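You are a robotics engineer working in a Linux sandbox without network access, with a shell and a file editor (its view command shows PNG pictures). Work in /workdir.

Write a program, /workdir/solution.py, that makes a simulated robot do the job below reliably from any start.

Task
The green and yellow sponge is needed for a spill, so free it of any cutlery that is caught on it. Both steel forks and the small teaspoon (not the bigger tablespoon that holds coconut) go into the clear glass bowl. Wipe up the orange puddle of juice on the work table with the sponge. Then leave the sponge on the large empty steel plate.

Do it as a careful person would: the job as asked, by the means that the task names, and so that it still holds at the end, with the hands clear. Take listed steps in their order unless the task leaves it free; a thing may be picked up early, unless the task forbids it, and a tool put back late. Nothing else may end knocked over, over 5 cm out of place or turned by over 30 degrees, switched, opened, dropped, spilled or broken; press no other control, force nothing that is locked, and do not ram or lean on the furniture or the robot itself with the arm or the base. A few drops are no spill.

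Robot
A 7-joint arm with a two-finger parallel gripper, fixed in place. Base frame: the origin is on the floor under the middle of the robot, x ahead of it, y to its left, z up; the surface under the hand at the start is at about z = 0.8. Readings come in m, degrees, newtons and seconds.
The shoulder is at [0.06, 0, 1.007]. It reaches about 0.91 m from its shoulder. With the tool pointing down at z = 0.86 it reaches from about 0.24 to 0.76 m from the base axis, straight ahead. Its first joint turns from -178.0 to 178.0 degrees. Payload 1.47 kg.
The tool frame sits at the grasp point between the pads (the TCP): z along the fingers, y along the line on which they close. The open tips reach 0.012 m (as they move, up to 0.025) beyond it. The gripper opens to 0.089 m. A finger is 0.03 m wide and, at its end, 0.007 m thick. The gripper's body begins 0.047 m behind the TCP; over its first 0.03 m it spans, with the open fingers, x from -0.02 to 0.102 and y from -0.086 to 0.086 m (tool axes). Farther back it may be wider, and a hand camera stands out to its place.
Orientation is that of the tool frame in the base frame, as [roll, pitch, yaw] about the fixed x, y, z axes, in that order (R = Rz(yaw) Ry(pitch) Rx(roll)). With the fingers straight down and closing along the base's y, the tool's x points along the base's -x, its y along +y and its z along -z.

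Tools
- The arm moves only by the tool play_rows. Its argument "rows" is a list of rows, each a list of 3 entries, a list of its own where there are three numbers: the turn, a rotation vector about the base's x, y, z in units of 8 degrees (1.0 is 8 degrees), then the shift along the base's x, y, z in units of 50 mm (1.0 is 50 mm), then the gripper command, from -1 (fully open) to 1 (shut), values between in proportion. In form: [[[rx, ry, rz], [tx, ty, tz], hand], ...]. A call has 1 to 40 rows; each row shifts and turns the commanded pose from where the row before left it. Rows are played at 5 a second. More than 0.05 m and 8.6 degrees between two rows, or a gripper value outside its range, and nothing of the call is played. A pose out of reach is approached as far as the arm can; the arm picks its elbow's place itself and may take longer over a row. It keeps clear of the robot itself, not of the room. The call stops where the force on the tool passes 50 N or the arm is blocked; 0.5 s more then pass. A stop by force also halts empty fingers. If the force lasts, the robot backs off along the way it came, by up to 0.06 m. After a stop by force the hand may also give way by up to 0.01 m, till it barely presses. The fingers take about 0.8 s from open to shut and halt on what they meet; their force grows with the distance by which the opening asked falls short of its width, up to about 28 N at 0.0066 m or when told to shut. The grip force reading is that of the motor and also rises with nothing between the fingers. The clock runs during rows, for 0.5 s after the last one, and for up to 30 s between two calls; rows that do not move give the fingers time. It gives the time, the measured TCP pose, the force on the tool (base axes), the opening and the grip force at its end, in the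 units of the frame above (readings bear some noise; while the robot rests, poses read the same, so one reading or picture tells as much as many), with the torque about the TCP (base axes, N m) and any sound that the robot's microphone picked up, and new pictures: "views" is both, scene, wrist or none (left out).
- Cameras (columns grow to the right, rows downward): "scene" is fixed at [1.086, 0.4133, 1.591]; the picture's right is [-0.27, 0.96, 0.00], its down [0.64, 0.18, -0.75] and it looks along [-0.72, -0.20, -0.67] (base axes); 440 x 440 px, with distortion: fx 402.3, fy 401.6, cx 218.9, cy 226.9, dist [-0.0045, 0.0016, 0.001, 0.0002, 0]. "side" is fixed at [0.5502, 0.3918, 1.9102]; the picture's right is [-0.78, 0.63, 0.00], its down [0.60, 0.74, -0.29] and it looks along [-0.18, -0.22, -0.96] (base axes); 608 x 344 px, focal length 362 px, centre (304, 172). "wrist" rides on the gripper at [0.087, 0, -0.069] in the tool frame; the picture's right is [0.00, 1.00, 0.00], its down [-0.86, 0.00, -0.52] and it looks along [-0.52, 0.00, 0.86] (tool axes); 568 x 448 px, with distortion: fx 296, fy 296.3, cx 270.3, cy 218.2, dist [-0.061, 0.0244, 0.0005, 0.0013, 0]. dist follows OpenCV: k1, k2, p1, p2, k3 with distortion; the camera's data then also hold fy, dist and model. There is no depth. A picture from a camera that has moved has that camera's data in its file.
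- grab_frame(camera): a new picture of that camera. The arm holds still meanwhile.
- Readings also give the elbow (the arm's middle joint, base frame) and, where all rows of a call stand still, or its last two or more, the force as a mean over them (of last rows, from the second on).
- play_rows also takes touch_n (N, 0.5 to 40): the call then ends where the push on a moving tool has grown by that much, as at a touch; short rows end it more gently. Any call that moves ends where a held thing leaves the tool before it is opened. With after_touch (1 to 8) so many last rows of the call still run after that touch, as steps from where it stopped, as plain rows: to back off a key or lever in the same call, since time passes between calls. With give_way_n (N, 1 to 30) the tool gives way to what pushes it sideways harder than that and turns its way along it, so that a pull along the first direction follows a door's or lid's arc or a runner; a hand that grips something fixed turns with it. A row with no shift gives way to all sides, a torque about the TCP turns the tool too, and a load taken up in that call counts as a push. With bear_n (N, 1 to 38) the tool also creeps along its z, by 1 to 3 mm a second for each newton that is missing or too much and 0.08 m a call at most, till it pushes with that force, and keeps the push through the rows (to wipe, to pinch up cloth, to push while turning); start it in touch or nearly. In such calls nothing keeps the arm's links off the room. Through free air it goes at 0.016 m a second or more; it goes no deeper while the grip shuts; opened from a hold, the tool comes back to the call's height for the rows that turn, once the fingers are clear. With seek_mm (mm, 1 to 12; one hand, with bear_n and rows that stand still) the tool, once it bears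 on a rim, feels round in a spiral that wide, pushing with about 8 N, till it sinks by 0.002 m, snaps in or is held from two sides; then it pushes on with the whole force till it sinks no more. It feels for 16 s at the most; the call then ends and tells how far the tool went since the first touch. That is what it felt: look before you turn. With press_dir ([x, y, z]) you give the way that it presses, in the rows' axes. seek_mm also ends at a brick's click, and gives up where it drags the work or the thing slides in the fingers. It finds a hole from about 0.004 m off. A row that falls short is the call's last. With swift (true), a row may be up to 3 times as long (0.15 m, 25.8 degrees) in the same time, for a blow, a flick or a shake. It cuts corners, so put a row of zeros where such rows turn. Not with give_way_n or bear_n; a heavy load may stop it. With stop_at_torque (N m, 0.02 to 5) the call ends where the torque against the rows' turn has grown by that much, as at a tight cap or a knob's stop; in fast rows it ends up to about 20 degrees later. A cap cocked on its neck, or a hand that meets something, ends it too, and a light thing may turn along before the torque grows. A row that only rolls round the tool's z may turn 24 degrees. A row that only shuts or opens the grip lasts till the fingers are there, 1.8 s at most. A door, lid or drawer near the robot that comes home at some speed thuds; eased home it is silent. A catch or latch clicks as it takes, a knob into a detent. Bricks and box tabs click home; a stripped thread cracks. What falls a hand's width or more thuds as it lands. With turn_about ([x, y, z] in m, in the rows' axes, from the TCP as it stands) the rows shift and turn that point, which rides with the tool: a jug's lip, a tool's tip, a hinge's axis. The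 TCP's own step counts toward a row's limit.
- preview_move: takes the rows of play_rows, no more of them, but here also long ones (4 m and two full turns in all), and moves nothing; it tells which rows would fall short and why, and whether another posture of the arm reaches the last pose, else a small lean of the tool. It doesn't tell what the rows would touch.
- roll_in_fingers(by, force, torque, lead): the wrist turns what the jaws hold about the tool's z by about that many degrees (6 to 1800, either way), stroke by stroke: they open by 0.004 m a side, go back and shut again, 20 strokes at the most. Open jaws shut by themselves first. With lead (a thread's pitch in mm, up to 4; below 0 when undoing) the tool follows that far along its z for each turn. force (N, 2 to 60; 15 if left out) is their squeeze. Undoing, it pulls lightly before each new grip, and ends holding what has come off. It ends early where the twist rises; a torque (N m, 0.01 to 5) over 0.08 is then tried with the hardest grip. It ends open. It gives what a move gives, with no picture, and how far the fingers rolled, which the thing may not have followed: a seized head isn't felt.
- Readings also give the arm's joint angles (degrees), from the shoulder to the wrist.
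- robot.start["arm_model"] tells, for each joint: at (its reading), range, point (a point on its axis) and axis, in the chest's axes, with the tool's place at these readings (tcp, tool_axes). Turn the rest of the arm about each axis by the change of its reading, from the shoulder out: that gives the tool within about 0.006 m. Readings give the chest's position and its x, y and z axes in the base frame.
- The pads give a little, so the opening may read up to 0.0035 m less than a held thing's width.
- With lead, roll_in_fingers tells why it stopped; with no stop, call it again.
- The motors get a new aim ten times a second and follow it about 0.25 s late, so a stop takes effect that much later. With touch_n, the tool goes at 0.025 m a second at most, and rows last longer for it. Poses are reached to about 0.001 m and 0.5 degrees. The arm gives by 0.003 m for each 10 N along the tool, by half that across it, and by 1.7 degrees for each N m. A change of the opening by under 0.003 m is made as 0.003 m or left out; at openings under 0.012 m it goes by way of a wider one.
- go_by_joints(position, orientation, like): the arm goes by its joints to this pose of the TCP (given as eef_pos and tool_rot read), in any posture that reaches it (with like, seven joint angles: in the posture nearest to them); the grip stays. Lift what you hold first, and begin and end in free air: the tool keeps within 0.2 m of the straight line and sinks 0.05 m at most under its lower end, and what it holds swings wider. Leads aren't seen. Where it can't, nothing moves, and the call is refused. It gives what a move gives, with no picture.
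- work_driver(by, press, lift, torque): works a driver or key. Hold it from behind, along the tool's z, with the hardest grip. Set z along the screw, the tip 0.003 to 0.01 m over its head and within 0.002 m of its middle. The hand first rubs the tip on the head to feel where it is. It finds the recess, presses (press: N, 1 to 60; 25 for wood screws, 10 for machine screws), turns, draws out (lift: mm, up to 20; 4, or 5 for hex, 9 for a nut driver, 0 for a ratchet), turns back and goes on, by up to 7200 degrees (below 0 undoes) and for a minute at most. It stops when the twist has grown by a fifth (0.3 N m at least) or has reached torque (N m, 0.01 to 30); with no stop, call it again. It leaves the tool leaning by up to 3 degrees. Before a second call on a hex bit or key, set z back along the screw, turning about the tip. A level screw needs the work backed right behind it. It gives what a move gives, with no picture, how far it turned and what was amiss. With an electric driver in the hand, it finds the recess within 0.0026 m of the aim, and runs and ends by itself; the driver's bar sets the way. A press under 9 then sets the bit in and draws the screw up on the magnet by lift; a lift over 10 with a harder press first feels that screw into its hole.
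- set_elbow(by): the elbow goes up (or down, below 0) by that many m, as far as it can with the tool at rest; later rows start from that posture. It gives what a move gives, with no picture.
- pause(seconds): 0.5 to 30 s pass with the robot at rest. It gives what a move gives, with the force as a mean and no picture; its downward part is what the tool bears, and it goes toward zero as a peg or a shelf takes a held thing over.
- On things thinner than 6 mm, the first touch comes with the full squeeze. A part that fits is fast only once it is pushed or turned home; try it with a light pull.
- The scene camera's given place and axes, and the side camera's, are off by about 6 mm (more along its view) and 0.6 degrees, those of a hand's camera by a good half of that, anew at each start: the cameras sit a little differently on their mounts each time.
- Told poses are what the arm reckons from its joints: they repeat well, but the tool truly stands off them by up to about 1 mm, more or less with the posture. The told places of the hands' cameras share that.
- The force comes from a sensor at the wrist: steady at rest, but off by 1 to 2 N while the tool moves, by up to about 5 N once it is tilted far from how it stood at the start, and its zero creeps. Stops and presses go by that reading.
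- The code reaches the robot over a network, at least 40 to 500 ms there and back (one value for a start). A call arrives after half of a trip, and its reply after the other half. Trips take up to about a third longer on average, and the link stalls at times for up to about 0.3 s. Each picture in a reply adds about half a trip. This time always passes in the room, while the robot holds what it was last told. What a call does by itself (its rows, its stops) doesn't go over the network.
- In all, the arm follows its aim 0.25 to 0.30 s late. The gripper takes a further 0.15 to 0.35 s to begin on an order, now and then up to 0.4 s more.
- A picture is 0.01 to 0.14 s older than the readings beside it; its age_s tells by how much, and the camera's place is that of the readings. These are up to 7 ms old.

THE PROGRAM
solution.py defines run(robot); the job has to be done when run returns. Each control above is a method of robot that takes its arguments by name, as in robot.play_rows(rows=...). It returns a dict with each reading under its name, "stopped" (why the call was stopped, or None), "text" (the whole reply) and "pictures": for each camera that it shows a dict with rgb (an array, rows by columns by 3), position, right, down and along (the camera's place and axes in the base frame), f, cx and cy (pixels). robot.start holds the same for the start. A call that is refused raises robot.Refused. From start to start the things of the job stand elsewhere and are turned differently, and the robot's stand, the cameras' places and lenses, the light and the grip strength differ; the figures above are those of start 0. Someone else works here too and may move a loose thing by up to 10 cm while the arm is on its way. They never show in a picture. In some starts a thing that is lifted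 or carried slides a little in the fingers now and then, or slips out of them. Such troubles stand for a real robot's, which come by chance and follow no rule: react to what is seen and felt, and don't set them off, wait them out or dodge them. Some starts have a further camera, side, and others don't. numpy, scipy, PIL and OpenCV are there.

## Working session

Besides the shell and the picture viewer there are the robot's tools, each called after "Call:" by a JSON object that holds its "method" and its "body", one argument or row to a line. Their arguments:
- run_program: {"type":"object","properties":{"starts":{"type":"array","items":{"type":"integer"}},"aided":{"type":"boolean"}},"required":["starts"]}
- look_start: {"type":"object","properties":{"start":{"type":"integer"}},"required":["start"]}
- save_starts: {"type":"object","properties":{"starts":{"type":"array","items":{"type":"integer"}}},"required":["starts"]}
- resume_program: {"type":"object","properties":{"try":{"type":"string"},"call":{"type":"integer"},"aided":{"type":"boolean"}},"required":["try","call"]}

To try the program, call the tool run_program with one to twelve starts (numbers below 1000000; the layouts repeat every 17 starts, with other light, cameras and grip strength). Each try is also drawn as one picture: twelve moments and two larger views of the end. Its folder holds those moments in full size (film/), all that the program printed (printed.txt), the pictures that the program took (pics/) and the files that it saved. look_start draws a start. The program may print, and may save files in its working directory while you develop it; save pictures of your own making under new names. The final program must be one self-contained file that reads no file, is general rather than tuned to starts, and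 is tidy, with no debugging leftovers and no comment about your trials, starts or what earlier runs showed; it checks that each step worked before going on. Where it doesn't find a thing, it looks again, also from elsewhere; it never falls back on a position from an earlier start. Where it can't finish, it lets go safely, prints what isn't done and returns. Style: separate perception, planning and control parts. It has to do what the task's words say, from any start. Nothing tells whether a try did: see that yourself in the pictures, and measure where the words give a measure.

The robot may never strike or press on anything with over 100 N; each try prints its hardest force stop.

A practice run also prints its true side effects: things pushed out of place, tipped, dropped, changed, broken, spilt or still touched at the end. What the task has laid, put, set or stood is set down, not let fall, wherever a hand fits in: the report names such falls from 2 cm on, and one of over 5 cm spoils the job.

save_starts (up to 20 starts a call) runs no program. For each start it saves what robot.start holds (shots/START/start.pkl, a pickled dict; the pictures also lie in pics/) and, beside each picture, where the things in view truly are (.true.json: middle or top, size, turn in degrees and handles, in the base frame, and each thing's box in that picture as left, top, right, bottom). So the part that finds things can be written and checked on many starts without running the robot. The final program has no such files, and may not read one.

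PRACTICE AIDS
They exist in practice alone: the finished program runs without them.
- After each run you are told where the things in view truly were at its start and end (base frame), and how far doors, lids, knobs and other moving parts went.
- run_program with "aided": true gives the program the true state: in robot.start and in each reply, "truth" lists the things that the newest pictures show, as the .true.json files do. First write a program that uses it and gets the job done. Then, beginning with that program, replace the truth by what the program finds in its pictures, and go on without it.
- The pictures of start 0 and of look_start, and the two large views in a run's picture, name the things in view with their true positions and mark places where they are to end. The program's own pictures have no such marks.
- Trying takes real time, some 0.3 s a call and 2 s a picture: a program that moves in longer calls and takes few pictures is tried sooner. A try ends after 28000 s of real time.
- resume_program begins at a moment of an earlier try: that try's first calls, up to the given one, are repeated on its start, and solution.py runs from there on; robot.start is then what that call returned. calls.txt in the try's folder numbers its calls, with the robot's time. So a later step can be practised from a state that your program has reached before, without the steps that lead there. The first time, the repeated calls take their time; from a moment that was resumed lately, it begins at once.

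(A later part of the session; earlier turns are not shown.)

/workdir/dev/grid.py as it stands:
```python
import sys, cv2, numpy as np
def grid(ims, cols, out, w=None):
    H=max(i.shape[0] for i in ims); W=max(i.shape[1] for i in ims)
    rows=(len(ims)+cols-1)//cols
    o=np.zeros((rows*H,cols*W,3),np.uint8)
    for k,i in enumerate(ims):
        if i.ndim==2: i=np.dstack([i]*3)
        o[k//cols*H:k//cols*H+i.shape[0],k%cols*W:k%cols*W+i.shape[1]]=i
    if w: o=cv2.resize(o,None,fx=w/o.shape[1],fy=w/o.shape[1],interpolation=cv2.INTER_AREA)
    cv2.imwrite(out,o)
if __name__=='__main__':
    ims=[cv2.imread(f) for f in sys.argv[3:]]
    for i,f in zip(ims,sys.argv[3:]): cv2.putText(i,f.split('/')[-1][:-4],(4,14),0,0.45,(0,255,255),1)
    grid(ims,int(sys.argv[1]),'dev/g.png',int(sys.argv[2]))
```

```bash
cd /workdir && cat src/e_terrain.py && cat dev/hooks.py dev/twist.py dev/k.sh dev/t66.py
```

```text
# ======================================================================================
# Perception: what stands in the hand's way
# ======================================================================================

def table_evidence(views, grid):
    """For each view, the cells where it shows the bare table, and those where something hides it."""
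    shots = [view.from_above(grid, TABLE_Z) for view in views]
    slopes = [np.gradient(grain(rgb, 0.9, 5.0))[::-1] for rgb, _ in shots]
    valid = [morph(valid, cv2.MORPH_ERODE, 4) for _, valid in shots]
    best = np.full((len(views), *grid.shape), -np.inf, np.float32)
    for i, j in itertools.combinations(range(len(views)), 2):
        shared, baseline = valid[i] & valid[j], grid.axes @ (views[j].place - views[i].place)[:2]
        if shared.any() and np.linalg.norm(baseline) > 0.06:
            du, dv = (baseline / np.linalg.norm(baseline)).tolist()
            a, b = (np.tanh((slopes[k][0] * du + slopes[k][1] * dv) / 2) for k in (i, j))
            likeness = blur(a * b, 3.5) / np.sqrt(blur(a * a, 3.5) * blur(b * b, 3.5) + 1e-4)
            best[[i, j]] = np.maximum(best[[i, j]], np.where(shared, likeness, -np.inf))
    bare = np.array([morph(layer > 0.55, cv2.MORPH_OPEN, 3) for layer in best])
    return bare, ~bare & np.isfinite(best) & hull(bare.any(0))


class Terrain:
    """The heights of all that stands around some places, and how far inside the table's edge each cell is."""

    def __init__(self, places):
        self.centre = (np.min(places, 0) + np.max(places, 0)) / 2
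        self.size = np.ptp(places, axis=0)[:2] + 0.48
        self.grid = Grid(self.centre, self.size, 0.003)
        self.points = self.grid.points(TABLE_Z)
        self.heights = np.full(self.grid.shape, TABLE_Z, np.float32)
        self.inland = np.zeros(self.grid.shape, np.float32)
        self.widened = {}

    def carve(self, views, known_points):
        """Besides the known things, take as solid what hides the table in two views and is seen through in none."""
        table = Grid(self.centre, self.size + 0.32, 0.002)
        bare, hidden = table_evidence(views, table)
        inland = table.cell * ndimage.distance_transform_edt(hull(morph(bare.any(0), cv2.MORPH_OPEN, 10)))
        self.inland = table.value_at(inland, self.points)
        levels, verdicts, solid = TABLE_Z + np.arange(0.01, 0.19, 0.01), hidden - np.float32(100) * bare, []
        for z in levels:
            votes = np.zeros(self.grid.shape, np.float32)
            for view, vote in zip(views, verdicts):
                stretch = (view.place[2] - TABLE_Z) / (view.place[2] - z)
                votes += sample(vote, table.to_cells(view.place + (self.points - view.place) * stretch))
            solid.append(morph(votes > 1.5, cv2.MORPH_OPEN, 1))
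        lumps, _ = ndimage.label(solid & ~self.near(known_points, 0.024), np.ones((3, 3, 3)))
        on_table = np.setdiff1d(lumps[:2], [0])
        for z, layer in zip(levels, lumps):
            self.heights[np.isin(layer, on_table)] = z

    def near(self, points, margin):
        """The cells within the margin of any of these points."""
        cells = np.zeros(self.grid.shape, np.uint8)
        for cell in np.rint(self.grid.to_cells(points)).astype(int).tolist():
            cv2.circle(cells, cell, round(margin / self.grid.cell), 1, -1)
        return cells > 0

    def put_dish(self, dish, place):
        radius = apart(self.points, place)
        self.heights[radius < dish.radius] = TABLE_Z + np.interp(radius[radius < dish.radius], *dish.face.T)

    def put_sponge(self, sponge):
        self.heights[sponge.covers(self.points)] = SPONGE_TOP

    def put_piece(self, points):
        """Add a piece of cutlery by the points of its outline."""
        for point in points:
            spot = self.near([point], 0.005)
            self.heights[spot] = np.maximum(self.heights[spot], point[2] + 0.004)

    def intrusion(self, points, margin=0.0):
        """How deep the deepest of these points (last but one axis) lies in things widened by the margin."""
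        if margin not in self.widened:
            operation = cv2.MORPH_DILATE if margin > 0 else cv2.MORPH_ERODE
            self.widened[margin] = morph(self.heights, operation, abs(margin) / self.grid.cell)
        return (sample(self.widened[margin], self.grid.to_cells(points), TABLE_Z) - points[..., 2]).max(-1)


# ======================================================================================
# Perception: what is known of the table
# ======================================================================================

class Scene:
    """The last known places of the things of the job."""
    CLOSE_RANGE = 0.18

    def __init__(self):
        self.dishes = {BOWL: None, PLATE: None}
        self.sponge = None
        self.puddle = None
        self.loose = []
        self.stowed = []
        self.tablespoon = []
        self.first_seen = []
        self.refuted = []
        self.survey_views = []
        self.surveyed_points = np.empty((0, 3))

    def missing(self, besides=()):
        """The kinds of cutlery that are not in the bowl, nor among these pieces."""
        kinds = [FORK, FORK, TEASPOON]
        for piece in (*self.stowed, *besides):
            kinds.remove(piece.kind)
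        return kinds

    def next_piece(self):
        """What lies on the sponge comes first; then what has been moved, as it may lie on top of another."""
        def urgency(piece):
            moved = not any(piece.coincides(other) for other in self.first_seen)
            return piece.is_raised, moved, piece.kind.length, piece.score

        return max(self.loose, key=urgency)

    def note_dish(self, dish, place):
        """What lies in the bowl goes where the bowl goes."""
        if dish is BOWL and self.dishes[BOWL] is not None:
            self.stowed = [replace(piece, place=piece.place + place - self.dishes[BOWL]) for piece in self.stowed]
        self.dishes[dish] = place

    def note_survey(self, views, grid):
        self.loose, self.tablespoon = [], []
        self.note(views, grid, np.ones(grid.shape, bool), close=False)
        self.survey_views, self.surveyed_points = views, self.known_points()
        self.first_seen = self.first_seen or list(self.loose)

    def note_close_look(self, views, place):
        self.loose = [piece for piece in self.loose if apart(piece.place, place) > self.CLOSE_RANGE - 0.02]
        grid = Grid(place, (0.58, 0.58), 0.0015)
        align(views, grid)
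        self.note(views, grid, apart(grid.points(TABLE_Z), place) < self.CLOSE_RANGE, close=True)

    def note(self, views, grid, allowed, close):
        """Take in all that these views show of the allowed cells."""
        edges, table = Edges(views, grid), grid.points(TABLE_Z)
        for dish in self.dishes:
            place = find_dish(edges, dish, allowed)
            if place is not None:
                self.note_dish(dish, place)
        sponge = find_sponge(views, grid)
        if any(grid.value_at(allowed, seen.place) for seen in (sponge, self.sponge) if seen is not None):
            self.sponge = sponge
        if self.puddle is None:
            wet = find_puddle(views, grid)
            self.puddle = None if wet is None else table[wet]
        if self.missing(besides=self.loose):
            reachable = (apart(table, SHOULDER) > 0.15) & (apart(table, SHOULDER) < 0.87)
            self.note_cutlery(edges, allowed & reachable, sponge, close)

    def is_plausible(self, piece):
        """No piece lies under the bowl's foot, nor where it has twice been looked for in vain."""
        bowl = self.dishes[BOWL]
        misses = sum(other.kind is piece.kind and apart(other.place, piece.place) < 0.012 for other in self.refuted)
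        return misses < 2 and (bowl is None or apart(piece.points, bowl).min() > BOWL.face[0, 0])

    def note_cutlery(self, edges, allowed, sponge, close):
        """Look for the pieces whose place is not known; after the first survey they may have tumbled."""
        wanted, bowl = self.missing(besides=self.loose), self.dishes[BOWL]
        if bowl is not None:
            allowed = allowed & (apart(edges.grid.points(TABLE_Z), bowl) > 0.07)
        shapes = any_way_up if self.survey_views else face_up
        candidates = [piece for piece in cutlery_candidates(edges, wanted, shapes, allowed, sponge, close)
                      if self.is_plausible(piece) and (not close or is_distinct(piece, edges.views))]
        known = [replace(piece, score=np.inf) for piece in self.tablespoon]
        found = assign(known + candidates, [*wanted, TABLESPOON], taken=self.loose + self.stowed)
        self.tablespoon = [piece for piece in found if piece.kind is TABLESPOON]
        self.loose += [piece for piece in found if piece.kind is not TABLESPOON]

    def known_points(self):
        """Points all over the things whose shape is known."""
        things = [dish.points(place) for dish, place in self.dishes.items() if place is not None]
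        things += [thing.points for thing in (self.sponge, *self.loose, *self.stowed) if thing is not None]
        return np.vstack([np.empty((0, 3)), *things])

    def terrain(self, places, views, leaving_out=None):
        """What stands around some places: the known things but one, and whatever else the views show."""
        terrain = Terrain(places)
        if views:
            terrain.carve(views, np.vstack([self.surveyed_points, self.known_points()]))
        for dish, place in self.dishes.items():
            if place is not None:
                terrain.put_dish(dish, place)
        if self.sponge is not None and self.sponge is not leaving_out:
            terrain.put_sponge(self.sponge)
        for piece in self.loose + self.stowed:
            if piece is not leaving_out:
                terrain.put_piece(piece.points)
        return terrain



# ---------------- development hooks ----------------
import pickle as _pk, traceback as _tb, time as _time
_LOG = open('log.txt', 'w'); _N = [0]; _ARM = [None]
def _log(*a):
    t = _ARM[0].reading['t'] if _ARM[0] else 0
    print('%6.1f' % t, *a, file=_LOG, flush=True)
def _fmt(x):
    if isinstance(x, Piece): return '%s(%.2f %s %.0f o%d)' % (x.kind.name, x.score, x.place.round(3).tolist(), wrap(x.yaw), next((r for r, o in zip((0, 180, 97, -97, 50, -50), any_way_up(x.kind)) if o is x.outline), -1)) + ('s%.0f d%.2f' % (x.outline.slope, x.outline.doubt))
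    if isinstance(x, Pose): return 'Pose(%s h%.0f p%.0f r%.0f)' % (x.place.round(3).tolist(), x.heading, x.pitch, x.roll)
    if isinstance(x, Sponge): return 'Sponge(%s %.0f %.2f)' % (x.place.round(3).tolist(), x.yaw, x.bare)
    if isinstance(x, np.ndarray): return str(x.round(3).tolist()) if x.size < 7 else 'arr(%d)' % (x.sum() if x.dtype == bool else len(x))
    if isinstance(x, (list, tuple)): return '[' + ' '.join(_fmt(i) for i in x[:5]) + ']'
    if isinstance(x, (float, np.floating)): return '%.3f' % x
    return str(x)[:90]
def _wrap(owner, name, extra=None):
    f = owner[name] if isinstance(owner, dict) else getattr(owner, name)
    def g(*a, **k):
        r = f(*a, **k); _log(name, _fmt(r) if r is not None or not extra else '', extra(*a) if extra else ''); return r
    if isinstance(owner, dict): owner[name] = g
    else: setattr(owner, name, g)
def _look(self):
    import sys
    _ARM[0] = self
    r = self.robot.grab_frame(camera='wrist'); p = r['pictures']['wrist']; _N[0] += 1
    fr = sys._getframe(1)
    while fr.f_code.co_name in ('look_from', '<listcomp>', 'g', 'look_into_bowl', 'look_from_both_sides'): fr = fr.f_back
    tag = fr.f_code.co_name.replace('_', '')
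    _pk.dump(dict(p, cam='wrist', pos=self.pose.place, R=self.pose.axes, width=self.reading['width'], held=self.held, truth=r.get('truth')), open('p%03d_%s.pkl' % (_N[0], tag), 'wb'))
    if self.mounting is not None: np.save('cal.npy', self.mounting)
    if tag != 'survey': _log('   pic', _N[0], tag, ' '.join('%s%s' % (t['name'][:4], np.round(t['centre'], 3).tolist()) for t in r.get('truth') or [] if t['name'] in ('fork', 'teaspoon', 'sponge') and apart(t['centre'], self.pose.place) < 0.12))
    return View(p, (self.pose, self.reading['width'], self.held), self.mounting)
Arm.look = _look
_st = lambda a, *x: '%s F%s w%.4f g%.1f' % (_fmt(a.pose), a.reading['wrist_force'], a.reading['width'], a.reading['grip_force'])
_wrap(Arm, 'feel_down', lambda a, goal, *x: _st(a) + ' goal z %.3f' % goal.place[2]); _wrap(Arm, 'grip', _st); _wrap(Arm, 'rub', _st); _wrap(Arm, 'take_posture', lambda a, *x: a.reading['joint angles'])
for _n in ('follow', 'first_in_reach', 'dish_shift', 'go_over'): _wrap(Job, _n)
for _n in ('find_in_bowl', 'find_sponge', 'find_puddle', 'plan_wipe'): _wrap(globals(), _n)
_wrap(Spill, 'left_in')
_wrap(Scene, 'note', lambda s, *a: '%s %s %s %s' % (_fmt(list(s.dishes.values())), _fmt(s.loose), _fmt(s.tablespoon), _fmt(s.puddle.mean(0)) if s.puddle is not None else None))
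_reaches = Arm.reaches
def _r(self, goal):
    ok = _reaches(self, goal)
    if not ok: _log('   unreachable', _fmt(goal))
    return ok
Arm.reaches = _r
def _si(self, msg):
    Exception.__init__(self, msg); a = _ARM[0]; _log('SETBACK', msg, _st(a) if a else ''); print('setback t=%.0f pic%d:' % (a.reading['t'] if a else 0, _N[0]), msg[:80])
Setback.__init__ = _si
_tp = Arm.take_posture
class _Spy:
    def __init__(s, r): s.r = r
    def __getattr__(s, n): return getattr(s.r, n)
    def go_by_joints(s, **k):
        try: return s.r.go_by_joints(**k)
        except s.r.Refused as e: _log('REFUSED', str(e)[:300], k); raise
_ai = Arm.__init__
def _ai2(self, robot): _ai(self, _Spy(robot))
Arm.__init__ = _ai2
_EL = [9, 0]
_play = Arm.play
def _p(self, path, **o):
    _ARM[0] = self
    try: return _play(self, path, **o)
    finally:
        e = self.reading['elbow'][2]
        if e < _EL[0]: _EL[:] = e, self.reading['t']
        if e < 1.03 or abs(self.reading['joint angles'][0]) > 150: _log('   elbow', self.reading['elbow'], self.reading['joint angles'], _fmt(self.pose))
Arm.play = _p
_run = run
def run(robot):
    try: _run(robot)
    except Exception: _log(_tb.format_exc()); print(_tb.format_exc()[-700:])
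    _log('END cpu', _time.process_time(), 'lowest elbow', _EL)
_play3 = Arm.play
def _p3(self, path, **o):
    h = self.held is not None; w = self.reading['width']
    try: return _play3(self, path, **o)
    finally:
        r = self.reading
        if h and (abs(r['width'] - w) > 0.0008 or (r['stopped'] and 'changed by' not in r['stopped'])): _log('   held', 'w %.4f->%.4f g%.1f' % (w, r['width'], r['grip_force']), _fmt(path[0]), '->', _fmt(self.pose), str(r['stopped'])[:150], [l for l in r['text'].split('\n') if 'sound' in l.lower()])
Arm.play = _p3
_wrap(globals(), 'plan_carry', lambda *a: '')
_pc = plan_carry
def plan_carry(*a):
    import io
    global _LOG
    keep, _LOG = _LOG, io.StringIO(); p = _pc(*a); _LOG = keep
    _log('carry', len(p), [round(q.place[2] * 100 - 80) for q in p[::4]], _fmt(p[-1]) if p else ''); return p
_gl = Arm.glide
def _g(self, stops):
    ok = _gl(self, stops)
    if not ok: _log('   GLIDE FAILED', _fmt(self.pose), '->', _fmt(stops[-1]), self.reading['joint angles'])
    return ok
Arm.glide = _g

import os as _os, random as _rnd
_rnd.seed(_os.urandom(8))
_T = dict(n={})
_pu = Job.pick_up
def _pu2(self, known):
    piece, pinch = _pu(self, known); a = self.arm
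    k = piece.kind.name
    if piece.is_raised and _T['n'].get(k, 0) < 1 + (k == 'teaspoon' and _rnd.random() < 0.3):
        _T['n'][k] = _T['n'].get(k, 0) + 1
        p = a.pose; s = self.scene.sponge
        mid = at_height((p.place + s.place) / 2, p.place[2]) if s else p.place
        q = Pose(mid + np.array([_rnd.uniform(-0.03, 0.03), _rnd.uniform(-0.03, 0.03), _rnd.uniform(-0.005, 0.03)]), p.heading + _rnd.uniform(-60, 60), p.pitch + _rnd.uniform(-15, 15), p.roll)
        a.move(q)
        w = 1 - 2 * min(a.reading['width'] + 0.02, FULLY_OPEN) / FULLY_OPEN
        self.robot.play_rows(rows=[[[0, 0, 0], [0, 0, 0], w]] * 5)
        a.reading = self.robot.play_rows(rows=[[[0, 0, 0], [0, 0, 0], a.finger_command]] * 5)
        _log('DEV SLIP', _fmt(a.pose))
        a.move(a.pose)
    return piece, pinch
Job.pick_up = _pu2
_nx = Scene.next_piece
class _Done(BaseException): pass
def _nx2(self):
    if len(self.stowed) == 2 and any(self.loose[0].coincides(o) for o in self.first_seen) and not self.loose[0].is_raised: raise _Done
    return _nx(self)
Scene.next_piece = _nx2
Job.SURVEYS = 2
def run(robot):
    job = Job(robot)
    try: print(job.attempt(job.stow_cutlery))
    except _Done: print('two done')
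    except Exception: _log(_tb.format_exc()); print(_tb.format_exc()[-700:])
for r in "$@"; do echo == $r; grep -E "note |SETBACK|first_in_reach Pinch|follow [ft]|grip .*g[12][0-9]|DEV|find_in_bowl" runs/$r/log.txt | sed -E 's/\[\[[0-9. ,-]*\] \[[0-9. ,-]*\]\]//; s/\[tablespoon.*//; s/s0 d0.00//g; s/ F\[[^]]*\]//; s/ o-1//g' | cut -c1-200; done
exec(open('/workdir/dev/lib.py').read())
run='runs/031_start40009'
fs=sorted(glob.glob(run+'/p*_*.pkl'))
L=lambda n: load([f for f in fs if '/p%03d_'%n in f][0],cal(run))
for pair in ((12,13),(17,18),(22,23),(30,31),(41,42)):
    S=scene_of(run); S.first_seen=list(S.loose); t=time.process_time()
    S.note_close_look([L(n) for n in pair],np.array([0.39,-0.02,0.9]))
    print(pair,'%.1f s'%(time.process_time()-t),[(p.kind.name,p.outline.slope,round(p.score,2),p.place.round(3).tolist(),round(p.yaw)) for p in S.loose])
    if pair[0]==12:
        p=S.next_piece(); c=confirm(p,L(14)); print('confirm',c and (c.score,head_fit(c,[L(14)])))
        T=S.terrain([p.place],S.survey_views,p); print(is_hemmed_in(p,T),plan_pinches(p,T,[])[:3])
```

```bash
cd /workdir && cat src/c_edges.py src/d_colour.py; ls runs | tail -30
```

```text
# ======================================================================================
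# Perception: things known by their outline
# ======================================================================================

EDGE_DIRECTIONS = 12
ALL_YAWS = np.arange(0, 360, 3)
DISH_FIT = 0.27
OPPONENT_COLOURS = np.array([[1 / 3, 1 / 3, 1 / 3], [1.0, 0.0, -1.0], [-0.7, 1.4, -0.7]], np.float32)


def edge_strength(rgb, cell):
    """For each direction, how much an edge across it stands out from its surroundings (about 0 to 1)."""
    colours = blur(rgb @ OPPONENT_COLOURS.T, 0.6)
    dx, dy = (cv2.Sobel(colours, cv2.CV_32F, *order, ksize=1) for order in ((1, 0), (0, 1)))
    offsets = np.moveaxis(np.indices((13, 13))[::-1] - 6, 0, -1)
    length = min(0.003 / cell, 3.0)
    layers = []
    for k in range(EDGE_DIRECTIONS):
        normal, tangent = (unit(180 * k / EDGE_DIRECTIONS + turn)[:2] for turn in (0, 90))
        streak = np.exp(-0.5 * ((offsets @ normal / 0.5) ** 2 + (offsets @ tangent / length) ** 2))
        step = cv2.filter2D(cv2.addWeighted(dx, normal[0], dy, normal[1], 0), -1, streak / streak.sum())
        size = np.sqrt(cv2.transform(step * step, np.ones((1, 3))))
        span = int(0.04 / cell) | 1
        usual = cv2.blur(size, (span, span)) + 2
        layers.append((size - usual) / (size + usual))
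    return 2 * np.array(layers)


class Edges:
    """Edges of several views on one grid, for any height."""
    LEVEL = 0.004

    def __init__(self, views, grid):
        self.views, self.grid, self.levels = views, grid, {}

    def at(self, z):
        level = round((z - TABLE_Z) / self.LEVEL)
        if level not in self.levels:
            self.levels[level] = fuse(self.views, self.grid, TABLE_Z + level * self.LEVEL,
                                      lambda rgb: edge_strength(rgb, self.grid.cell), EDGE_DIRECTIONS)
        return self.levels[level]

    def fit(self, outline, base, yaw):
        """How well the outline fits, for each cell as its middle, on a support at height base."""
        rows, columns = self.grid.shape
        score = np.zeros((rows, columns), np.float32)
        turn = yaw - self.grid.yaw
        shifts = np.rint(outline.marks[:, :2] @ level_axes(turn)[:2, :2] / self.grid.cell)
        for (du, dv), (_, _, height, normal, weight) in zip(shifts.astype(int), outline.marks):
            if abs(du) < columns and abs(dv) < rows:
                layer = self.at(base + height)[round((normal + turn) * EDGE_DIRECTIONS / 180) % EDGE_DIRECTIONS]
                source = layer[max(dv, 0):rows + min(dv, 0), max(du, 0):columns + min(du, 0)]
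                target = score[max(-dv, 0):rows - max(dv, 0), max(-du, 0):columns - max(du, 0)]
                cv2.scaleAdd(source, weight, target, target)
        return score / np.maximum(outline.marks[:, 4], 0).sum()

    def search(self, outline, base, yaws=(0.0,), count=1, spacing=0.03, allowed=None):
        """The best (score, place, yaw) of an outline, at most one within each spacing."""
        best = np.full(self.grid.shape, -1, np.float32)
        best_yaw = np.zeros(self.grid.shape, np.float32)
        for yaw in yaws:
            score = self.fit(outline, base, yaw)
            best_yaw[score > best] = yaw
            np.maximum(best, score, best)
        if allowed is not None:
            best[~allowed] = -1
        found = []
        for _ in range(count):
            _, score, _, cell = cv2.minMaxLoc(best)
            found.append((score, at_height(self.grid.to_world(cell), base), float(best_yaw[cell[::-1]])))
            cv2.circle(best, cell, int(spacing / self.grid.cell), -1, -1)
        return found


def find_dish(edges, dish, allowed=None):
    """The dish's place on the table, or None."""
    score, place, _ = edges.search(dish.outline, TABLE_Z, allowed=allowed)[0]
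    seen = np.any([view.sees(place + dish.outline.points) for view in edges.views], axis=0).mean()
    return place if score > DISH_FIT * max(seen, 0.5) else None


def face_up(kind):
    return [kind.face_up]


def any_way_up(kind):
    """The shapes of a piece that may have tumbled."""
    return [kind.face_up, *kind.tumbled]


def propped(kind):
    """The shapes of a piece that has fallen with one end onto something, such as the sponge."""
    return [replace(outline.propped(slope), doubt=outline.doubt + 0.08)
            for outline in any_way_up(kind)[:2] for slope in (-14, 11, 18, 25)]


def leaning(kind):
    """The shapes of a piece at rest in the bowl: on its bottom, head down or up, or tumbled on top of others."""
    return ([kind.face_up.sloped(slope) for slope in (kind.rest_slope - 3, kind.rest_slope - 12, -kind.rest_slope)]
            + [outline.sloped(kind.rest_slope - 7) for outline in kind.tumbled])


def match_cutlery(edges, kind, shapes, base, yaws, allowed, count=1):
    """The best fits of each shape of a kind, good or not."""
    return [Piece(kind, outline, place, yaw, score) for outline in shapes(kind)
            for score, place, yaw in edges.search(outline, base, yaws, count, 0.015, allowed)]


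def best_of(pieces):
    return max(pieces, key=lambda piece: piece.evidence)


def refit(piece, views, reach, turn, shapes=None, cell=0.001):
    """The best fit of this kind of piece within reach and turn of where it is thought to lie."""
    grid = Grid(piece.place, (0.25 + 2 * reach, 0.08 + 2 * reach), cell, piece.yaw)
    offsets = np.abs((grid.points(piece.place[2]) - piece.place) @ level_axes(piece.yaw).T)
    allowed = (offsets[..., 0] <= reach) & (offsets[..., 1] <= min(reach, 0.014))
    return best_of(match_cutlery(Edges(views, grid), piece.kind, shapes or (lambda kind: [piece.outline]),
                                 piece.place[2], piece.yaw + np.linspace(-turn, turn, 13), allowed))


def sharpen(hint, views):
    """The best fit near a rough one; for a propped piece also in its slope."""
    outlines = [hint.outline.propped(angle) for angle in ((-2.5, 0, 2.5) if hint.outline.slope else [0])]
    return refit(hint, views, 0.006, 3, lambda kind: outlines, 0.0015)


def along_handle(piece, view):
    """The colours on five lines along the handle, the outer ones beside it, and where the view shows them."""
    line = np.array([piece.spot(along) for along in np.linspace(-0.42, 0.05, 16) * piece.kind.length])
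    lines = line + np.multiply.outer([-0.011, -0.002, 0.0, 0.002, 0.011], unit(piece.yaw + 90))[:, None]
    return sample(view.rgb, view.project(lines)), view.sees(line)


def stands_out(piece, view):
    """By how many grey levels the handle differs more from its two sides than they do from each other."""
    colours, seen = along_handle(piece, view)
    left, *middle, right = colours @ OPPONENT_COLOURS.T
    detour = np.linalg.norm(middle - left, axis=-1) + np.linalg.norm(middle - right, axis=-1)
    return np.median((detour.max(0) / 2 - np.linalg.norm(left - right, axis=-1)) * seen)


def crosses_sponge(piece, views):
    """Whether the handle shows as a streak across the sponge's green, which bears out even a poor fit."""
    greens = [is_green(*np.moveaxis(along_handle(piece, view)[0][::2], -1, 0)) for view in views]
    return piece.score > 0.3 and any((left & right).sum() > 3 and not middle.any() for left, middle, right in greens)


def is_credible(piece, views):
    """Whether the outline fits well and its handle is more than a mere edge, such as the table's."""
    nearest = sorted(views, key=lambda view: apart(view.place, piece.place) - view.sees(piece.points).mean())[:2]
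    return crosses_sponge(piece, nearest) or (piece.score > piece.kind.least_fit + piece.outline.doubt
                                              and any(stands_out(piece, view) > 4 for view in nearest))


def head_fit(piece, views):
    marks = piece.outline.marks
    head = Outline(marks[marks[:, 0] > 0.14 * piece.kind.length])
    return refit(replace(piece, outline=head), views, 0.002, 0.5).score


def is_distinct(piece, views):
    """Whether both the whole and its head fit as well as those of a real piece do in a look from close by."""
    return crosses_sponge(piece, views) or piece.score > 0.46 and head_fit(piece, views) > 0.22


def identify(piece, views):
    """The piece, or the big spoon if that fits the same thing about as well; the head counts twice."""
    spoon = best_of([refit(replace(piece, kind=TABLESPOON, yaw=piece.yaw + turn), views, 0.04, 6, face_up, 0.0015)
                     for turn in (0, 180)])
    lead = piece.score - spoon.score + head_fit(piece, views) - head_fit(spoon, views)
    return piece if lead > 0.1 else spoon


def confirm(piece, view):
    """The piece as a new view shows it, or None if it is not there."""
    piece = refit(piece, [view], 0.012, 9, None if piece.outline.slope else any_way_up, 0.0015)
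    return piece if is_distinct(piece, [view]) and identify(piece, [view]) is piece else None


def assign(candidates, wanted, taken=()):
    """For the wanted kinds, the best candidates that explain different things."""
    kept, wanted = [], list(wanted)
    for piece in sorted(candidates, key=lambda piece: -piece.evidence):
        if piece.kind in wanted and not any(piece.coincides(other) for other in (*taken, *kept)):
            kept.append(piece)
            wanted.remove(piece.kind)
    return kept


def cutlery_candidates(edges, kinds, shapes, allowed, sponge, close):
    """Credible fits of these kinds, or of the big spoon: on the table, on the sponge or, if seen close, propped."""
    searches = [(edges, shapes, TABLE_Z, allowed)]
    if sponge is not None:
        top = Edges(edges.views, Grid(sponge.place, (0.33, 0.33), 0.0015))
        searches = [(edges, shapes, TABLE_Z, allowed & ~sponge.covers(edges.grid.points(TABLE_Z))),
                    (top, shapes, SPONGE_TOP - 0.004, sponge.covers(top.grid.points(SPONGE_TOP), 0.014))]
    if close:
        searches.append((edges, propped, TABLE_Z, allowed))
    pieces = []
    for kind in dict.fromkeys(kinds):
        hints = [piece for source, outlines, base, cells in searches
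                 for piece in match_cutlery(source, kind, outlines, base, ALL_YAWS, cells, 4)]
        pieces += [sharpen(hint, edges.views) for hint in assign(hints, [kind] * 5)
                   if hint.score > 0.7 * kind.least_fit]
    pieces = [piece for piece in pieces if is_credible(piece, edges.views)]
    return [identify(piece, edges.views) for piece in assign(pieces, [FORK, TEASPOON] * 5)]


def find_in_bowl(view, bowl, kind, stowed):
    """The best fit of one more piece of this kind in the bowl, or None."""
    edges = Edges([view], Grid(bowl, (0.3, 0.3), 0.0015))
    allowed = apart(edges.grid.points(0.0), bowl) < 0.055
    hints = match_cutlery(edges, kind, leaning, TABLE_Z + kind.rest_height, ALL_YAWS, allowed, 4)
    fits = [refit(hint, [view], 0.004, 3) for hint in assign(hints, [kind] * 6, stowed)]
    sure = [piece for piece in fits if piece.score > kind.least_fit + 2 * piece.outline.doubt]
    return next(iter(assign(sure, [kind], stowed)), None)


# ======================================================================================
# Perception: things known by their colour
# ======================================================================================

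SPONGE_FIT = 0.35
DROP_AREA = 0.005 ** 2


def colour_layers(rgb):
    return np.moveaxis(blur(rgb, 0.8), -1, 0)


def is_green(red, green, blue):
    """Green, with a warm or a cold cast."""
    least = 0.04 * (red + green + blue + 30)
    return (green - red > least) & (green > blue) & (green - (red + blue) / 2 > least)


def is_yellow(red, green, blue):
    return (np.minimum(red, green) - blue > 0.11 * (red + green + blue + 30)) & (np.abs(green - red) < 0.13 * red)


def find_sponge(views, grid):
    """The sponge by its top, green or (turned over) yellow, or None."""
    for is_face in (is_green, is_yellow):
        face = is_face(*fuse(views, grid, SPONGE_TOP, colour_layers, 3)).astype(np.float32)
        near = Grid(grid.to_world(cv2.minMaxLoc(blur(face, 0.02 / grid.cell))[3]), (0.16, 0.16), 0.001)
        face = is_face(*fuse(views, near, SPONGE_TOP, colour_layers, 3)).astype(np.float32)
        whole, points, fits = morph(face, cv2.MORPH_CLOSE, 14), near.points(SPONGE_TOP), []
        for yaw in range(0, 180, 2):
            model = Sponge(points[80, 80], yaw, 1.0)
            top, surround = model.covers(points[20:-20, 20:-20]), model.covers(points[20:-20, 20:-20], 0.008)
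            _, score, _, cell = cv2.minMaxLoc(cv2.filter2D(whole, -1, (2.0 * top - surround) / top.sum(),
                                                           borderType=cv2.BORDER_CONSTANT))
            fits.append((score, yaw, cell))
        score, yaw, cell = max(fits)
        if score > SPONGE_FIT:
            sponge = Sponge(at_height(near.to_world(cell), SPONGE_TOP), yaw, 1.0)
            return replace(sponge, bare=face[sponge.covers(points, -0.006)].mean())
    return None


def shows_sponge(view):
    """Whether the sponge fills the gap between the fingers."""
    spots = view.tool[0].to_base(lattice(np.linspace(-0.015, 0.015, 7), np.linspace(-0.01, 0.01, 5), [0.003]))
    colours = sample(view.rgb, view.project(spots)).T
    return (is_green(*colours) | is_yellow(*colours)).mean() > 0.6


def find_puddle(views, grid):
    """The cells of the one wide, evenly orange patch on the table, or None."""
    colours = fuse(views, grid, TABLE_Z, colour_layers, 3)
    red, green, blue = colours
    hue = (green - blue) / np.maximum(red - blue, 1)
    glow = (red - blue) * ((hue > 0.3) & (hue < 0.72) & (red - blue > 0.2 * (red + blue)))
    _, least, _, (column, row) = cv2.minMaxLoc(morph(glow.astype(np.float32), cv2.MORPH_ERODE, 0.016 / grid.cell))
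    if least < 35:
        return None
    alike = resembles(colours, colours[:, row, column], 0.16)
    labels, _ = ndimage.label(morph(alike, cv2.MORPH_OPEN, 0.004 / grid.cell))
    return ndimage.binary_fill_holes(labels == labels[row, column]) if labels[row, column] else None


def resembles(colours, colour, tolerance):
    """Where the colour layers are like this colour: in brightness within the tolerance, closer in tint."""
    ratio = np.log((colours + 5) / (np.reshape(colour, (3, 1, 1)) + 5))
    return (np.abs(ratio.mean(0)) < tolerance) & (np.abs(ratio - ratio.mean(0)).max(0) < tolerance / 2)


class Spill:
    """The puddle's cells, with the colours in and around it, as seen before wiping."""

    def __init__(self, views, grid, cells):
        self.grid, self.cells = grid, cells
        self.colours = fuse(views, grid, TABLE_Z, colour_layers, 3)
        self.points = grid.points(TABLE_Z)[cells][::5]
        self.middle = self.points.mean(0)

    def widened(self, margin):
        return morph(self.cells, cv2.MORPH_DILATE, margin / self.grid.cell)

    def left_in(self, view):
        """The points that are still nearer to the juice's orange than to the table's brown, if more than a drop."""
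        colours = fuse([view], self.grid, TABLE_Z, colour_layers, 3)
        around = self.widened(0.03) & ~self.widened(0.01) & colours.any(0) & self.colours.any(0)
        colours *= np.median((self.colours[:, around] + 1) / (colours[:, around] + 1), axis=1).reshape(3, 1, 1)
        old, new = (red - blue for red, _, blue in (self.colours, colours))
        wet = (new > (np.median(old[self.cells]) + np.median(old[around])) / 2) & self.widened(0.003)
        wet = morph(wet, cv2.MORPH_OPEN, 0.002 / self.grid.cell)
        return self.grid.points(TABLE_Z)[wet & (wet.sum() * self.grid.cell ** 2 > DROP_AREA)][::5]


def find_spill(views, place):
    grid = Grid(place, (0.22, 0.22), 0.001)
    cells = find_puddle(views, grid)
    return None if cells is None else Spill(views, grid, cells)

029_start3106
030_start40001
030_start40002
030_start40003
030_start40004
030_start40005
030_start40006
030_start40007
030_start40008
030_start40009
030_start40010
030_start40011
030_start40012
031_start40006
031_start40009
032_start41001
032_start41002
032_start41003
032_start41004
032_start41005
032_start41006
032_start41007
032_start41008
033_start40009
034_start41009
034_start41010
034_start41011
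034_start41012
034_start41013
034_start41014
```

```bash
cd /workdir && bash dev/k.sh 034_start41009 | head -60; grep -n "feel_down" runs/034_start41009/log.txt | cut -c1-160 | head -30; ls runs/034_start41009/*.pkl | tr '\n' ' ' | sed 's#runs/034_start41009/##g'
```

```text
== 034_start41009
  23.7 note   [fork(0.62 [0.476, 0.344, 0.8] 158) teaspoon(0.73 [0.375, 0.269, 0.828] -44) fork(0.57 [0.401, 0.295, 0.828] -45)] 
  57.2 first_in_reach Pinch(along=-0.003, turn=180, pitch=0, roll=0) 
  69.6 follow fork(0.72 [0.4, 0.297, 0.828] -44 o0) 
  76.1 follow fork(0.59 [0.399, 0.298, 0.828] -44 o0) 
  85.2 grip  Pose([0.398, 0.3, 0.858] h135 p-0 r0) w0.0084 g28.2
  93.0 DEV SLIP Pose([0.396, 0.268, 0.922] h103 p-10 r0)
  93.8 SETBACK what the hand held has slipped out Pose([0.396, 0.268, 0.922] h103 p-10 r0) w0.0000 g22.7
 109.6 note   [teaspoon(0.78 [0.366, 0.224, 0.8] -28) fork(0.65 [0.477, 0.343, 0.8] 159) fork(0.70 [0.398, 0.226, 0.8] -101)s18 d0.08] 
 147.4 first_in_reach Pinch(along=-0.003, turn=180, pitch=32, roll=17) 
 155.0 follow fork(0.80 [0.398, 0.225, 0.8] -100)s18 d0.08 
 172.2 grip  Pose([0.402, 0.22, 0.844] h80 p32 r17) w0.0031 g25.3
 197.3 find_in_bowl fork(0.53 [0.719, 0.036, 0.852] 0)s26 d0.13 
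 226.5 grip  Pose([0.362, 0.24, 1.037] h39 p31 r-0) w0.0000 g22.5
 244.1 SETBACK room had to be made for taking the teaspoon Pose([0.369, 0.264, 0.844] h-29 p-0 r-0) w0.0000 g22.7
 256.0 note   [fork(0.65 [0.477, 0.343, 0.8] 159) teaspoon(0.82 [0.366, 0.223, 0.8] -28)] 
 273.5 first_in_reach Pinch(along=-0.003, turn=180, pitch=0, roll=0) 
 281.9 follow teaspoon(0.92 [0.367, 0.223, 0.8] -30 o0) 
 287.3 follow teaspoon(0.61 [0.369, 0.222, 0.8] -30 o0) 
 296.6 grip  Pose([0.367, 0.224, 0.826] h150 p-0 r0) w0.0067 g27.3
 325.4 find_in_bowl teaspoon(0.61 [0.717, -0.002, 0.826] 176)s22 d0.00 
13:  76.1 feel_down False Pose([0.398, 0.299, 0.871] h136 p0 r-0) F[0.2, -0.1, -0.1] w0.0260 g0.1 goal z 0.871
17:  82.6 feel_down True Pose([0.398, 0.3, 0.856] h135 p-0 r0) F[0.1, 0.0, 1.2] w0.0171 g0.1 goal z 0.820
36: 161.4 feel_down False Pose([0.404, 0.205, 0.864] h80 p32 r17) F[-0.1, -0.3, 0.2] w0.0260 g0.1 goal z 0.864
38: 169.7 feel_down True Pose([0.401, 0.22, 0.843] h80 p32 r17) F[0.1, -1.1, 1.4] w0.0168 g0.6 goal z 0.832
45: 186.8 feel_down False Pose([0.697, 0.027, 0.89] h3 p47 r0) F[-0.9, -0.4, -1.0] w0.0031 g25.4 goal z 0.890
46: 189.0 feel_down True Pose([0.698, 0.027, 0.881] h3 p47 r0) F[-0.8, -0.1, 0.0] w0.0031 g25.3 goal z 0.855
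62: 237.5 feel_down False Pose([0.352, 0.232, 0.858] h-29 p-0 r-0) F[-0.1, -0.1, 0.1] w0.0000 g23.0 goal z 0.858
63: 241.4 feel_down False Pose([0.351, 0.232, 0.844] h-29 p-0 r-0) F[0.0, -0.2, -0.1] w0.0000 g22.1 goal z 0.843
76: 287.3 feel_down False Pose([0.366, 0.225, 0.843] h151 p-0 r0) F[-0.2, -0.5, -0.3] w0.0260 g0.0 goal z 0.843
80: 294.0 feel_down True Pose([0.367, 0.223, 0.825] h150 p-0 r-0) F[-0.3, -0.3, 0.3] w0.0168 g0.1 goal z 0.820
90: 315.7 feel_down False Pose([0.706, -0.001, 0.913] h-17 p25 r0) F[-0.5, 0.1, -0.6] w0.0067 g27.2 goal z 0.914
91: 319.1 feel_down True Pose([0.707, -0.002, 0.893] h-17 p25 r0) F[-0.7, -0.1, 0.2] w0.0067 g27.3 goal z 0.879
p001_survey.pkl p002_survey.pkl p003_survey.pkl p004_survey.pkl p005_survey.pkl p006_survey.pkl p007_survey.pkl p008_survey.pkl p009_pickup.pkl p010_follow.pkl p011_follow.pkl p012_lookaround.pkl p013_lookaround.pkl p014_pickup.pkl p015_pickup.pkl p016_pickup.pkl p017_follow.pkl p018_dishshift.pkl p019_dishshift.pkl p020_checkbowl.pkl p021_pickup.pkl p022_pickup.pkl p023_pickup.pkl p024_lookaround.pkl p025_lookaround.pkl p026_pickup.pkl p027_follow.pkl p028_follow.pkl p029_dishshift.pkl p030_dishshift.pkl p031_checkbowl.pkl 
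```

```bash
cd /workdir && for r in runs/032_start4100[1-8] runs/034_start4101[0-4]; do grep -E "feel_down|grip " $r/log.txt | head -6 | tail -3 | cut -c1-150; done; cat dev/t69.py; cat dev/lib.py
```

```text
  83.1 grip  Pose([0.393, -0.019, 0.868] h91 p-0 r-0) F[0.4, -0.3, 0.1] w0.0168 g0.0
  86.9 feel_down True Pose([0.393, -0.019, 0.856] h91 p-0 r-0) F[0.3, -0.5, 1.6] w0.0168 g0.1 goal z 0.820
  89.4 grip  Pose([0.393, -0.019, 0.857] h91 p-0 r-0) F[-0.3, 0.0, 0.3] w0.0084 g27.5
  74.5 grip  Pose([0.325, 0.301, 0.868] h137 p-0 r-0) F[0.1, 0.1, -0.1] w0.0168 g0.1
  77.9 feel_down True Pose([0.325, 0.301, 0.856] h137 p-0 r0) F[0.0, 0.0, 1.2] w0.0168 g0.0 goal z 0.820
  80.1 grip  Pose([0.325, 0.301, 0.857] h137 p-0 r-0) F[0.4, 0.3, -0.1] w0.0084 g21.1
  77.6 grip  Pose([0.29, 0.336, 0.868] h136 p0 r0) F[0.2, 0.0, 0.2] w0.0168 g0.0
  81.4 feel_down True Pose([0.291, 0.337, 0.856] h136 p0 r0) F[0.1, -0.1, 1.0] w0.0168 g0.0 goal z 0.820
  83.9 grip  Pose([0.29, 0.336, 0.857] h136 p0 r0) F[0.3, 0.0, 0.1] w0.0086 g21.7
  78.8 grip  Pose([0.363, 0.264, 0.868] h135 p-0 r-0) F[-0.4, 0.0, 0.1] w0.0173 g0.1
  82.3 feel_down True Pose([0.363, 0.264, 0.856] h135 p-0 r-0) F[-0.5, 0.3, 1.3] w0.0173 g0.1 goal z 0.820
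  84.9 grip  Pose([0.363, 0.265, 0.858] h135 p-0 r-0) F[-0.3, 0.2, 0.3] w0.0084 g27.7
  80.2 grip  Pose([0.364, 0.335, 0.868] h136 p0 r-0) F[0.2, 0.0, 0.0] w0.0173 g0.2
  83.6 feel_down True Pose([0.364, 0.336, 0.857] h136 p0 r-0) F[-0.1, 0.2, 1.3] w0.0173 g0.1 goal z 0.820
  86.0 grip  Pose([0.363, 0.336, 0.858] h136 p0 r-0) F[0.1, 0.0, -0.1] w0.0084 g27.8
  90.8 grip  Pose([0.326, 0.301, 0.868] h135 p-0 r-0) F[-0.3, -0.1, 0.3] w0.0172 g0.1
  95.1 feel_down True Pose([0.327, 0.301, 0.856] h135 p-0 r-0) F[-0.3, -0.3, 1.2] w0.0172 g0.0 goal z 0.820
  98.3 grip  Pose([0.327, 0.301, 0.857] h135 p-0 r-0) F[-0.6, -0.4, 0.2] w0.0084 g27.5
  81.1 grip  Pose([0.361, 0.334, 0.868] h136 p-0 r-0) F[0.0, 0.2, 0.3] w0.0172 g0.1
  84.8 feel_down True Pose([0.361, 0.334, 0.856] h136 p-0 r0) F[0.0, 0.6, 1.5] w0.0172 g0.1 goal z 0.820
  87.4 grip  Pose([0.361, 0.334, 0.857] h136 p-0 r-0) F[0.1, 0.2, 0.1] w0.0084 g27.7
  83.0 grip  Pose([0.363, 0.264, 0.869] h136 p0 r0) F[0.4, -0.4, 0.2] w0.0167 g0.1
  86.8 feel_down True Pose([0.364, 0.264, 0.856] h136 p0 r0) F[0.3, 0.2, 1.0] w0.0167 g0.3 goal z 0.820
  89.4 grip  Pose([0.364, 0.264, 0.858] h136 p0 r0) F[0.0, -0.3, -0.4] w0.0081 g27.4
  81.3 grip  Pose([0.363, 0.334, 0.868] h135 p-0 r-0) F[-0.2, 0.1, 0.0] w0.0168 g0.2
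  84.8 feel_down True Pose([0.363, 0.335, 0.856] h135 p-0 r-0) F[-0.2, -0.1, 1.1] w0.0172 g0.0 goal z 0.820
  87.3 grip  Pose([0.363, 0.335, 0.858] h135 p-0 r-0) F[-0.2, 0.1, 0.0] w0.0086 g26.6
  83.7 grip  Pose([0.393, -0.018, 0.868] h91 p-0 r0) F[0.2, 0.0, 0.2] w0.0172 g0.0
  87.4 feel_down True Pose([0.393, -0.018, 0.856] h91 p-0 r0) F[-0.4, 0.2, 1.3] w0.0172 g0.5 goal z 0.820
  89.8 grip  Pose([0.393, -0.018, 0.858] h91 p-0 r0) F[-0.1, 0.0, 0.4] w0.0084 g21.2
  82.3 grip  Pose([0.393, -0.018, 0.868] h91 p0 r0) F[-0.2, 0.0, -0.1] w0.0163 g0.1
  86.0 feel_down True Pose([0.393, -0.018, 0.856] h91 p0 r0) F[-0.1, -0.1, 1.1] w0.0163 g0.1 goal z 0.820
  88.7 grip  Pose([0.393, -0.018, 0.858] h91 p0 r0) F[-0.1, -0.2, -0.1] w0.0084 g28.2
  81.0 grip  Pose([0.39, 0.031, 0.869] h90 p0 r-0) F[-0.2, 0.3, -0.1] w0.0168 g0.0
  84.6 feel_down True Pose([0.391, 0.031, 0.857] h90 p0 r-0) F[0.2, 0.2, 1.0] w0.0168 g0.0 goal z 0.820
  86.9 grip  Pose([0.391, 0.031, 0.858] h90 p0 r-0) F[0.3, 0.2, 0.2] w0.0085 g21.1
  80.8 grip  Pose([0.393, -0.019, 0.869] h91 p-0 r0) F[-0.3, -0.1, 0.5] w0.0164 g0.1
  84.6 feel_down True Pose([0.393, -0.019, 0.856] h91 p-0 r0) F[-0.1, 0.3, 1.4] w0.0164 g0.1 goal z 0.820
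  87.4 grip  Pose([0.393, -0.019, 0.857] h91 p-0 r0) F[-0.1, 0.2, 0.3] w0.0083 g24.1
exec(open('/workdir/dev/lib.py').read())
run=sys.argv[1]
show([lab(load(glob.glob(run+'/p%03d_*.pkl'%int(n))[0]).rgb*1.3,n) for n in sys.argv[2:]],4,1700)
import sys, glob, pickle, time, os
sys.path.insert(0,'/workdir/dev')
from grid import grid as mosaic
src=''.join(open(f).read() for f in sorted(glob.glob('/workdir/src/*.py')))
exec(compile(src,'SRC','exec'))
def load(f, err=None):
    p=pickle.load(open(f,'rb'))
    v=View(p,(Pose.from_axes(p['pos'],p['R']),p['width'],p.get('held')) if p.get('cam','wrist')=='wrist' else None, err); v.truth=p.get('truth'); v.file=f
    return v
def views(run,tag,err=None): return [load(f,err) for f in sorted(glob.glob(f'{run}/p*_{tag}.pkl'))]
def show(ims,cols,w=None): mosaic([np.clip(i,0,255).astype(np.uint8)[...,::-1] if i.ndim==3 else np.clip(i,0,255).astype(np.uint8) for i in ims],cols,'/workdir/dev/g.png',w)
def tru(v,name): return [t for t in (v.truth or []) if t['name']==name]
BIG=lambda: Grid((0.4,0.15),(1.1,1.7),0.002)
def cal(run):
    f=run+'/cal.npy'
    if not os.path.exists(f): np.save(f,calibrate(views(run,'survey'),BIG()))
    return np.load(f)

def alltruth(vs,name):
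    o={}
    for v in vs:
        for t in tru(v,name): o[tuple(t['centre'])]=t
    return list(o.values())
def label(vs,p,yaw):
    b=min([(apart(t['centre'],p),n,t) for n in('fork','teaspoon','tablespoon','glass mixing bowl','draining plate') for t in alltruth(vs,n)],key=lambda x:x[0],default=(1,))
    if b[0]>0.05: return '-'
    d=level_axes(b[2]['yaw'])@(p-np.array(b[2]['centre']))*1000
    return '%s:%.0f,%.0f/%.0f'%(b[1][:4],d[0],d[1],wrap(yaw-b[2]['yaw']))
def pl(vs,ps): return ' '.join('[%s%s %.2f %s]'%(p.kind.name[:3],oid(p),p.score,label(vs,p.place,p.yaw)) for p in ps)
def syaw(t):
    c=np.array(t['corners'])[:,:2]; return bearing(max((c[1]-c[0],c[2]-c[1]),key=np.linalg.norm))
def ortho(vs,g,z=0.8):
    best=np.zeros(g.shape); out=np.zeros((*g.shape,3),np.float32); P=g.points(z)
    for v in vs:
        rgb,valid=v.from_above(g,z); w=valid*(v.place[2]-z)/np.linalg.norm(P-v.place,axis=2)
        m=w>best; out[m]=rgb[m]; best[m]=w[m]
    return out
def draw(v,ps):
    im=v.rgb.copy()
    for p,col in zip(ps,[(255,0,0),(0,255,0),(0,120,255),(255,255,0),(255,0,255)]*3):
        for c in v.project(p.points): cv2.circle(im,tuple(c.round().astype(int)),1,col,-1)
    return im
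def scene_of(run):
    f=run+'/scene.pk'; vs=views(run,'survey',cal(run))[:8]; S=Scene()
    if os.path.exists(f):
        d=pickle.load(open(f,'rb')); K={k.name:k for k in(FORK,TEASPOON,TABLESPOON)}
        S.dishes={BOWL:d['b'],PLATE:d['p']}; S.sponge=Sponge(*d['s']); S.puddle=d['w']; S.loose=[Piece(K[n],K[n].face_up,p,y,s) for n,p,y,s in d['l']]
        S.survey_views,S.surveyed_points=vs,S.known_points(); return S
    m=np.mean([azimuth(v.tool[0].place) for v in vs])+4.4
    S.note_survey(vs,Grid(from_shoulder(m,0.48,TABLE_Z),(0.9,1.6),0.002,m))
    pickle.dump(dict(b=S.dishes[BOWL],p=S.dishes[PLATE],s=(S.sponge.place,S.sponge.yaw,S.sponge.bare),w=S.puddle,l=[(p.kind.name,p.place,p.yaw,p.score) for p in S.loose]),open(f,'wb'))
    return S
def tmap(T,poses=(),w=0.026,k=2.5):
    im=cv2.resize(cv2.applyColorMap(np.clip((T.heights-0.8)/0.18*255,0,255).astype(np.uint8),cv2.COLORMAP_TURBO)[...,::-1].copy(),None,fx=k,fy=k,interpolation=0)
    for p in poses:
        for c in T.grid.to_cells(p.to_base(hand_points(w))): im[int(c[1]*k+1),int(c[0]*k+1)]=255
    return im.astype(np.float32)

def oid(p): return next((' r%d'%r for r,o in zip((0,180,97,-97,50,-50),any_way_up(p.kind)) if o is p.outline),' s')

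import json
def pic(run,n,err=None,width=0.026):
    f=f'{run}/pics/{n:03d}_wrist'; p=json.load(open(f+'.json')); p['rgb']=cv2.imread(f+'.png')[...,::-1]
    y=np.array(p['right']); d,a=np.array(p['down']),np.array(p['along'])
    x=-0.857*d-0.515*a; x/=np.linalg.norm(x); z=np.cross(x,y); R=np.column_stack([x,y,z])
    v=View(p,(Pose.from_axes(np.array(p['position'])-R@CAMERA_ON_TOOL,R),width,None),err); v.truth=None; v.n=n; return v
def picnums(run): return sorted(int(os.path.basename(f)[:3]) for f in glob.glob(run+'/pics/*_wrist.png'))
def times(run): return {int(l.split()[0]):float(l.split()[1]) for l in open(run+'/calls.txt') if l.split()[0].isdigit()}
def lab(im,s):
    im=np.ascontiguousarray(im); cv2.putText(im,s,(5,40),0,1.4,(255,255,0),3); return im
```

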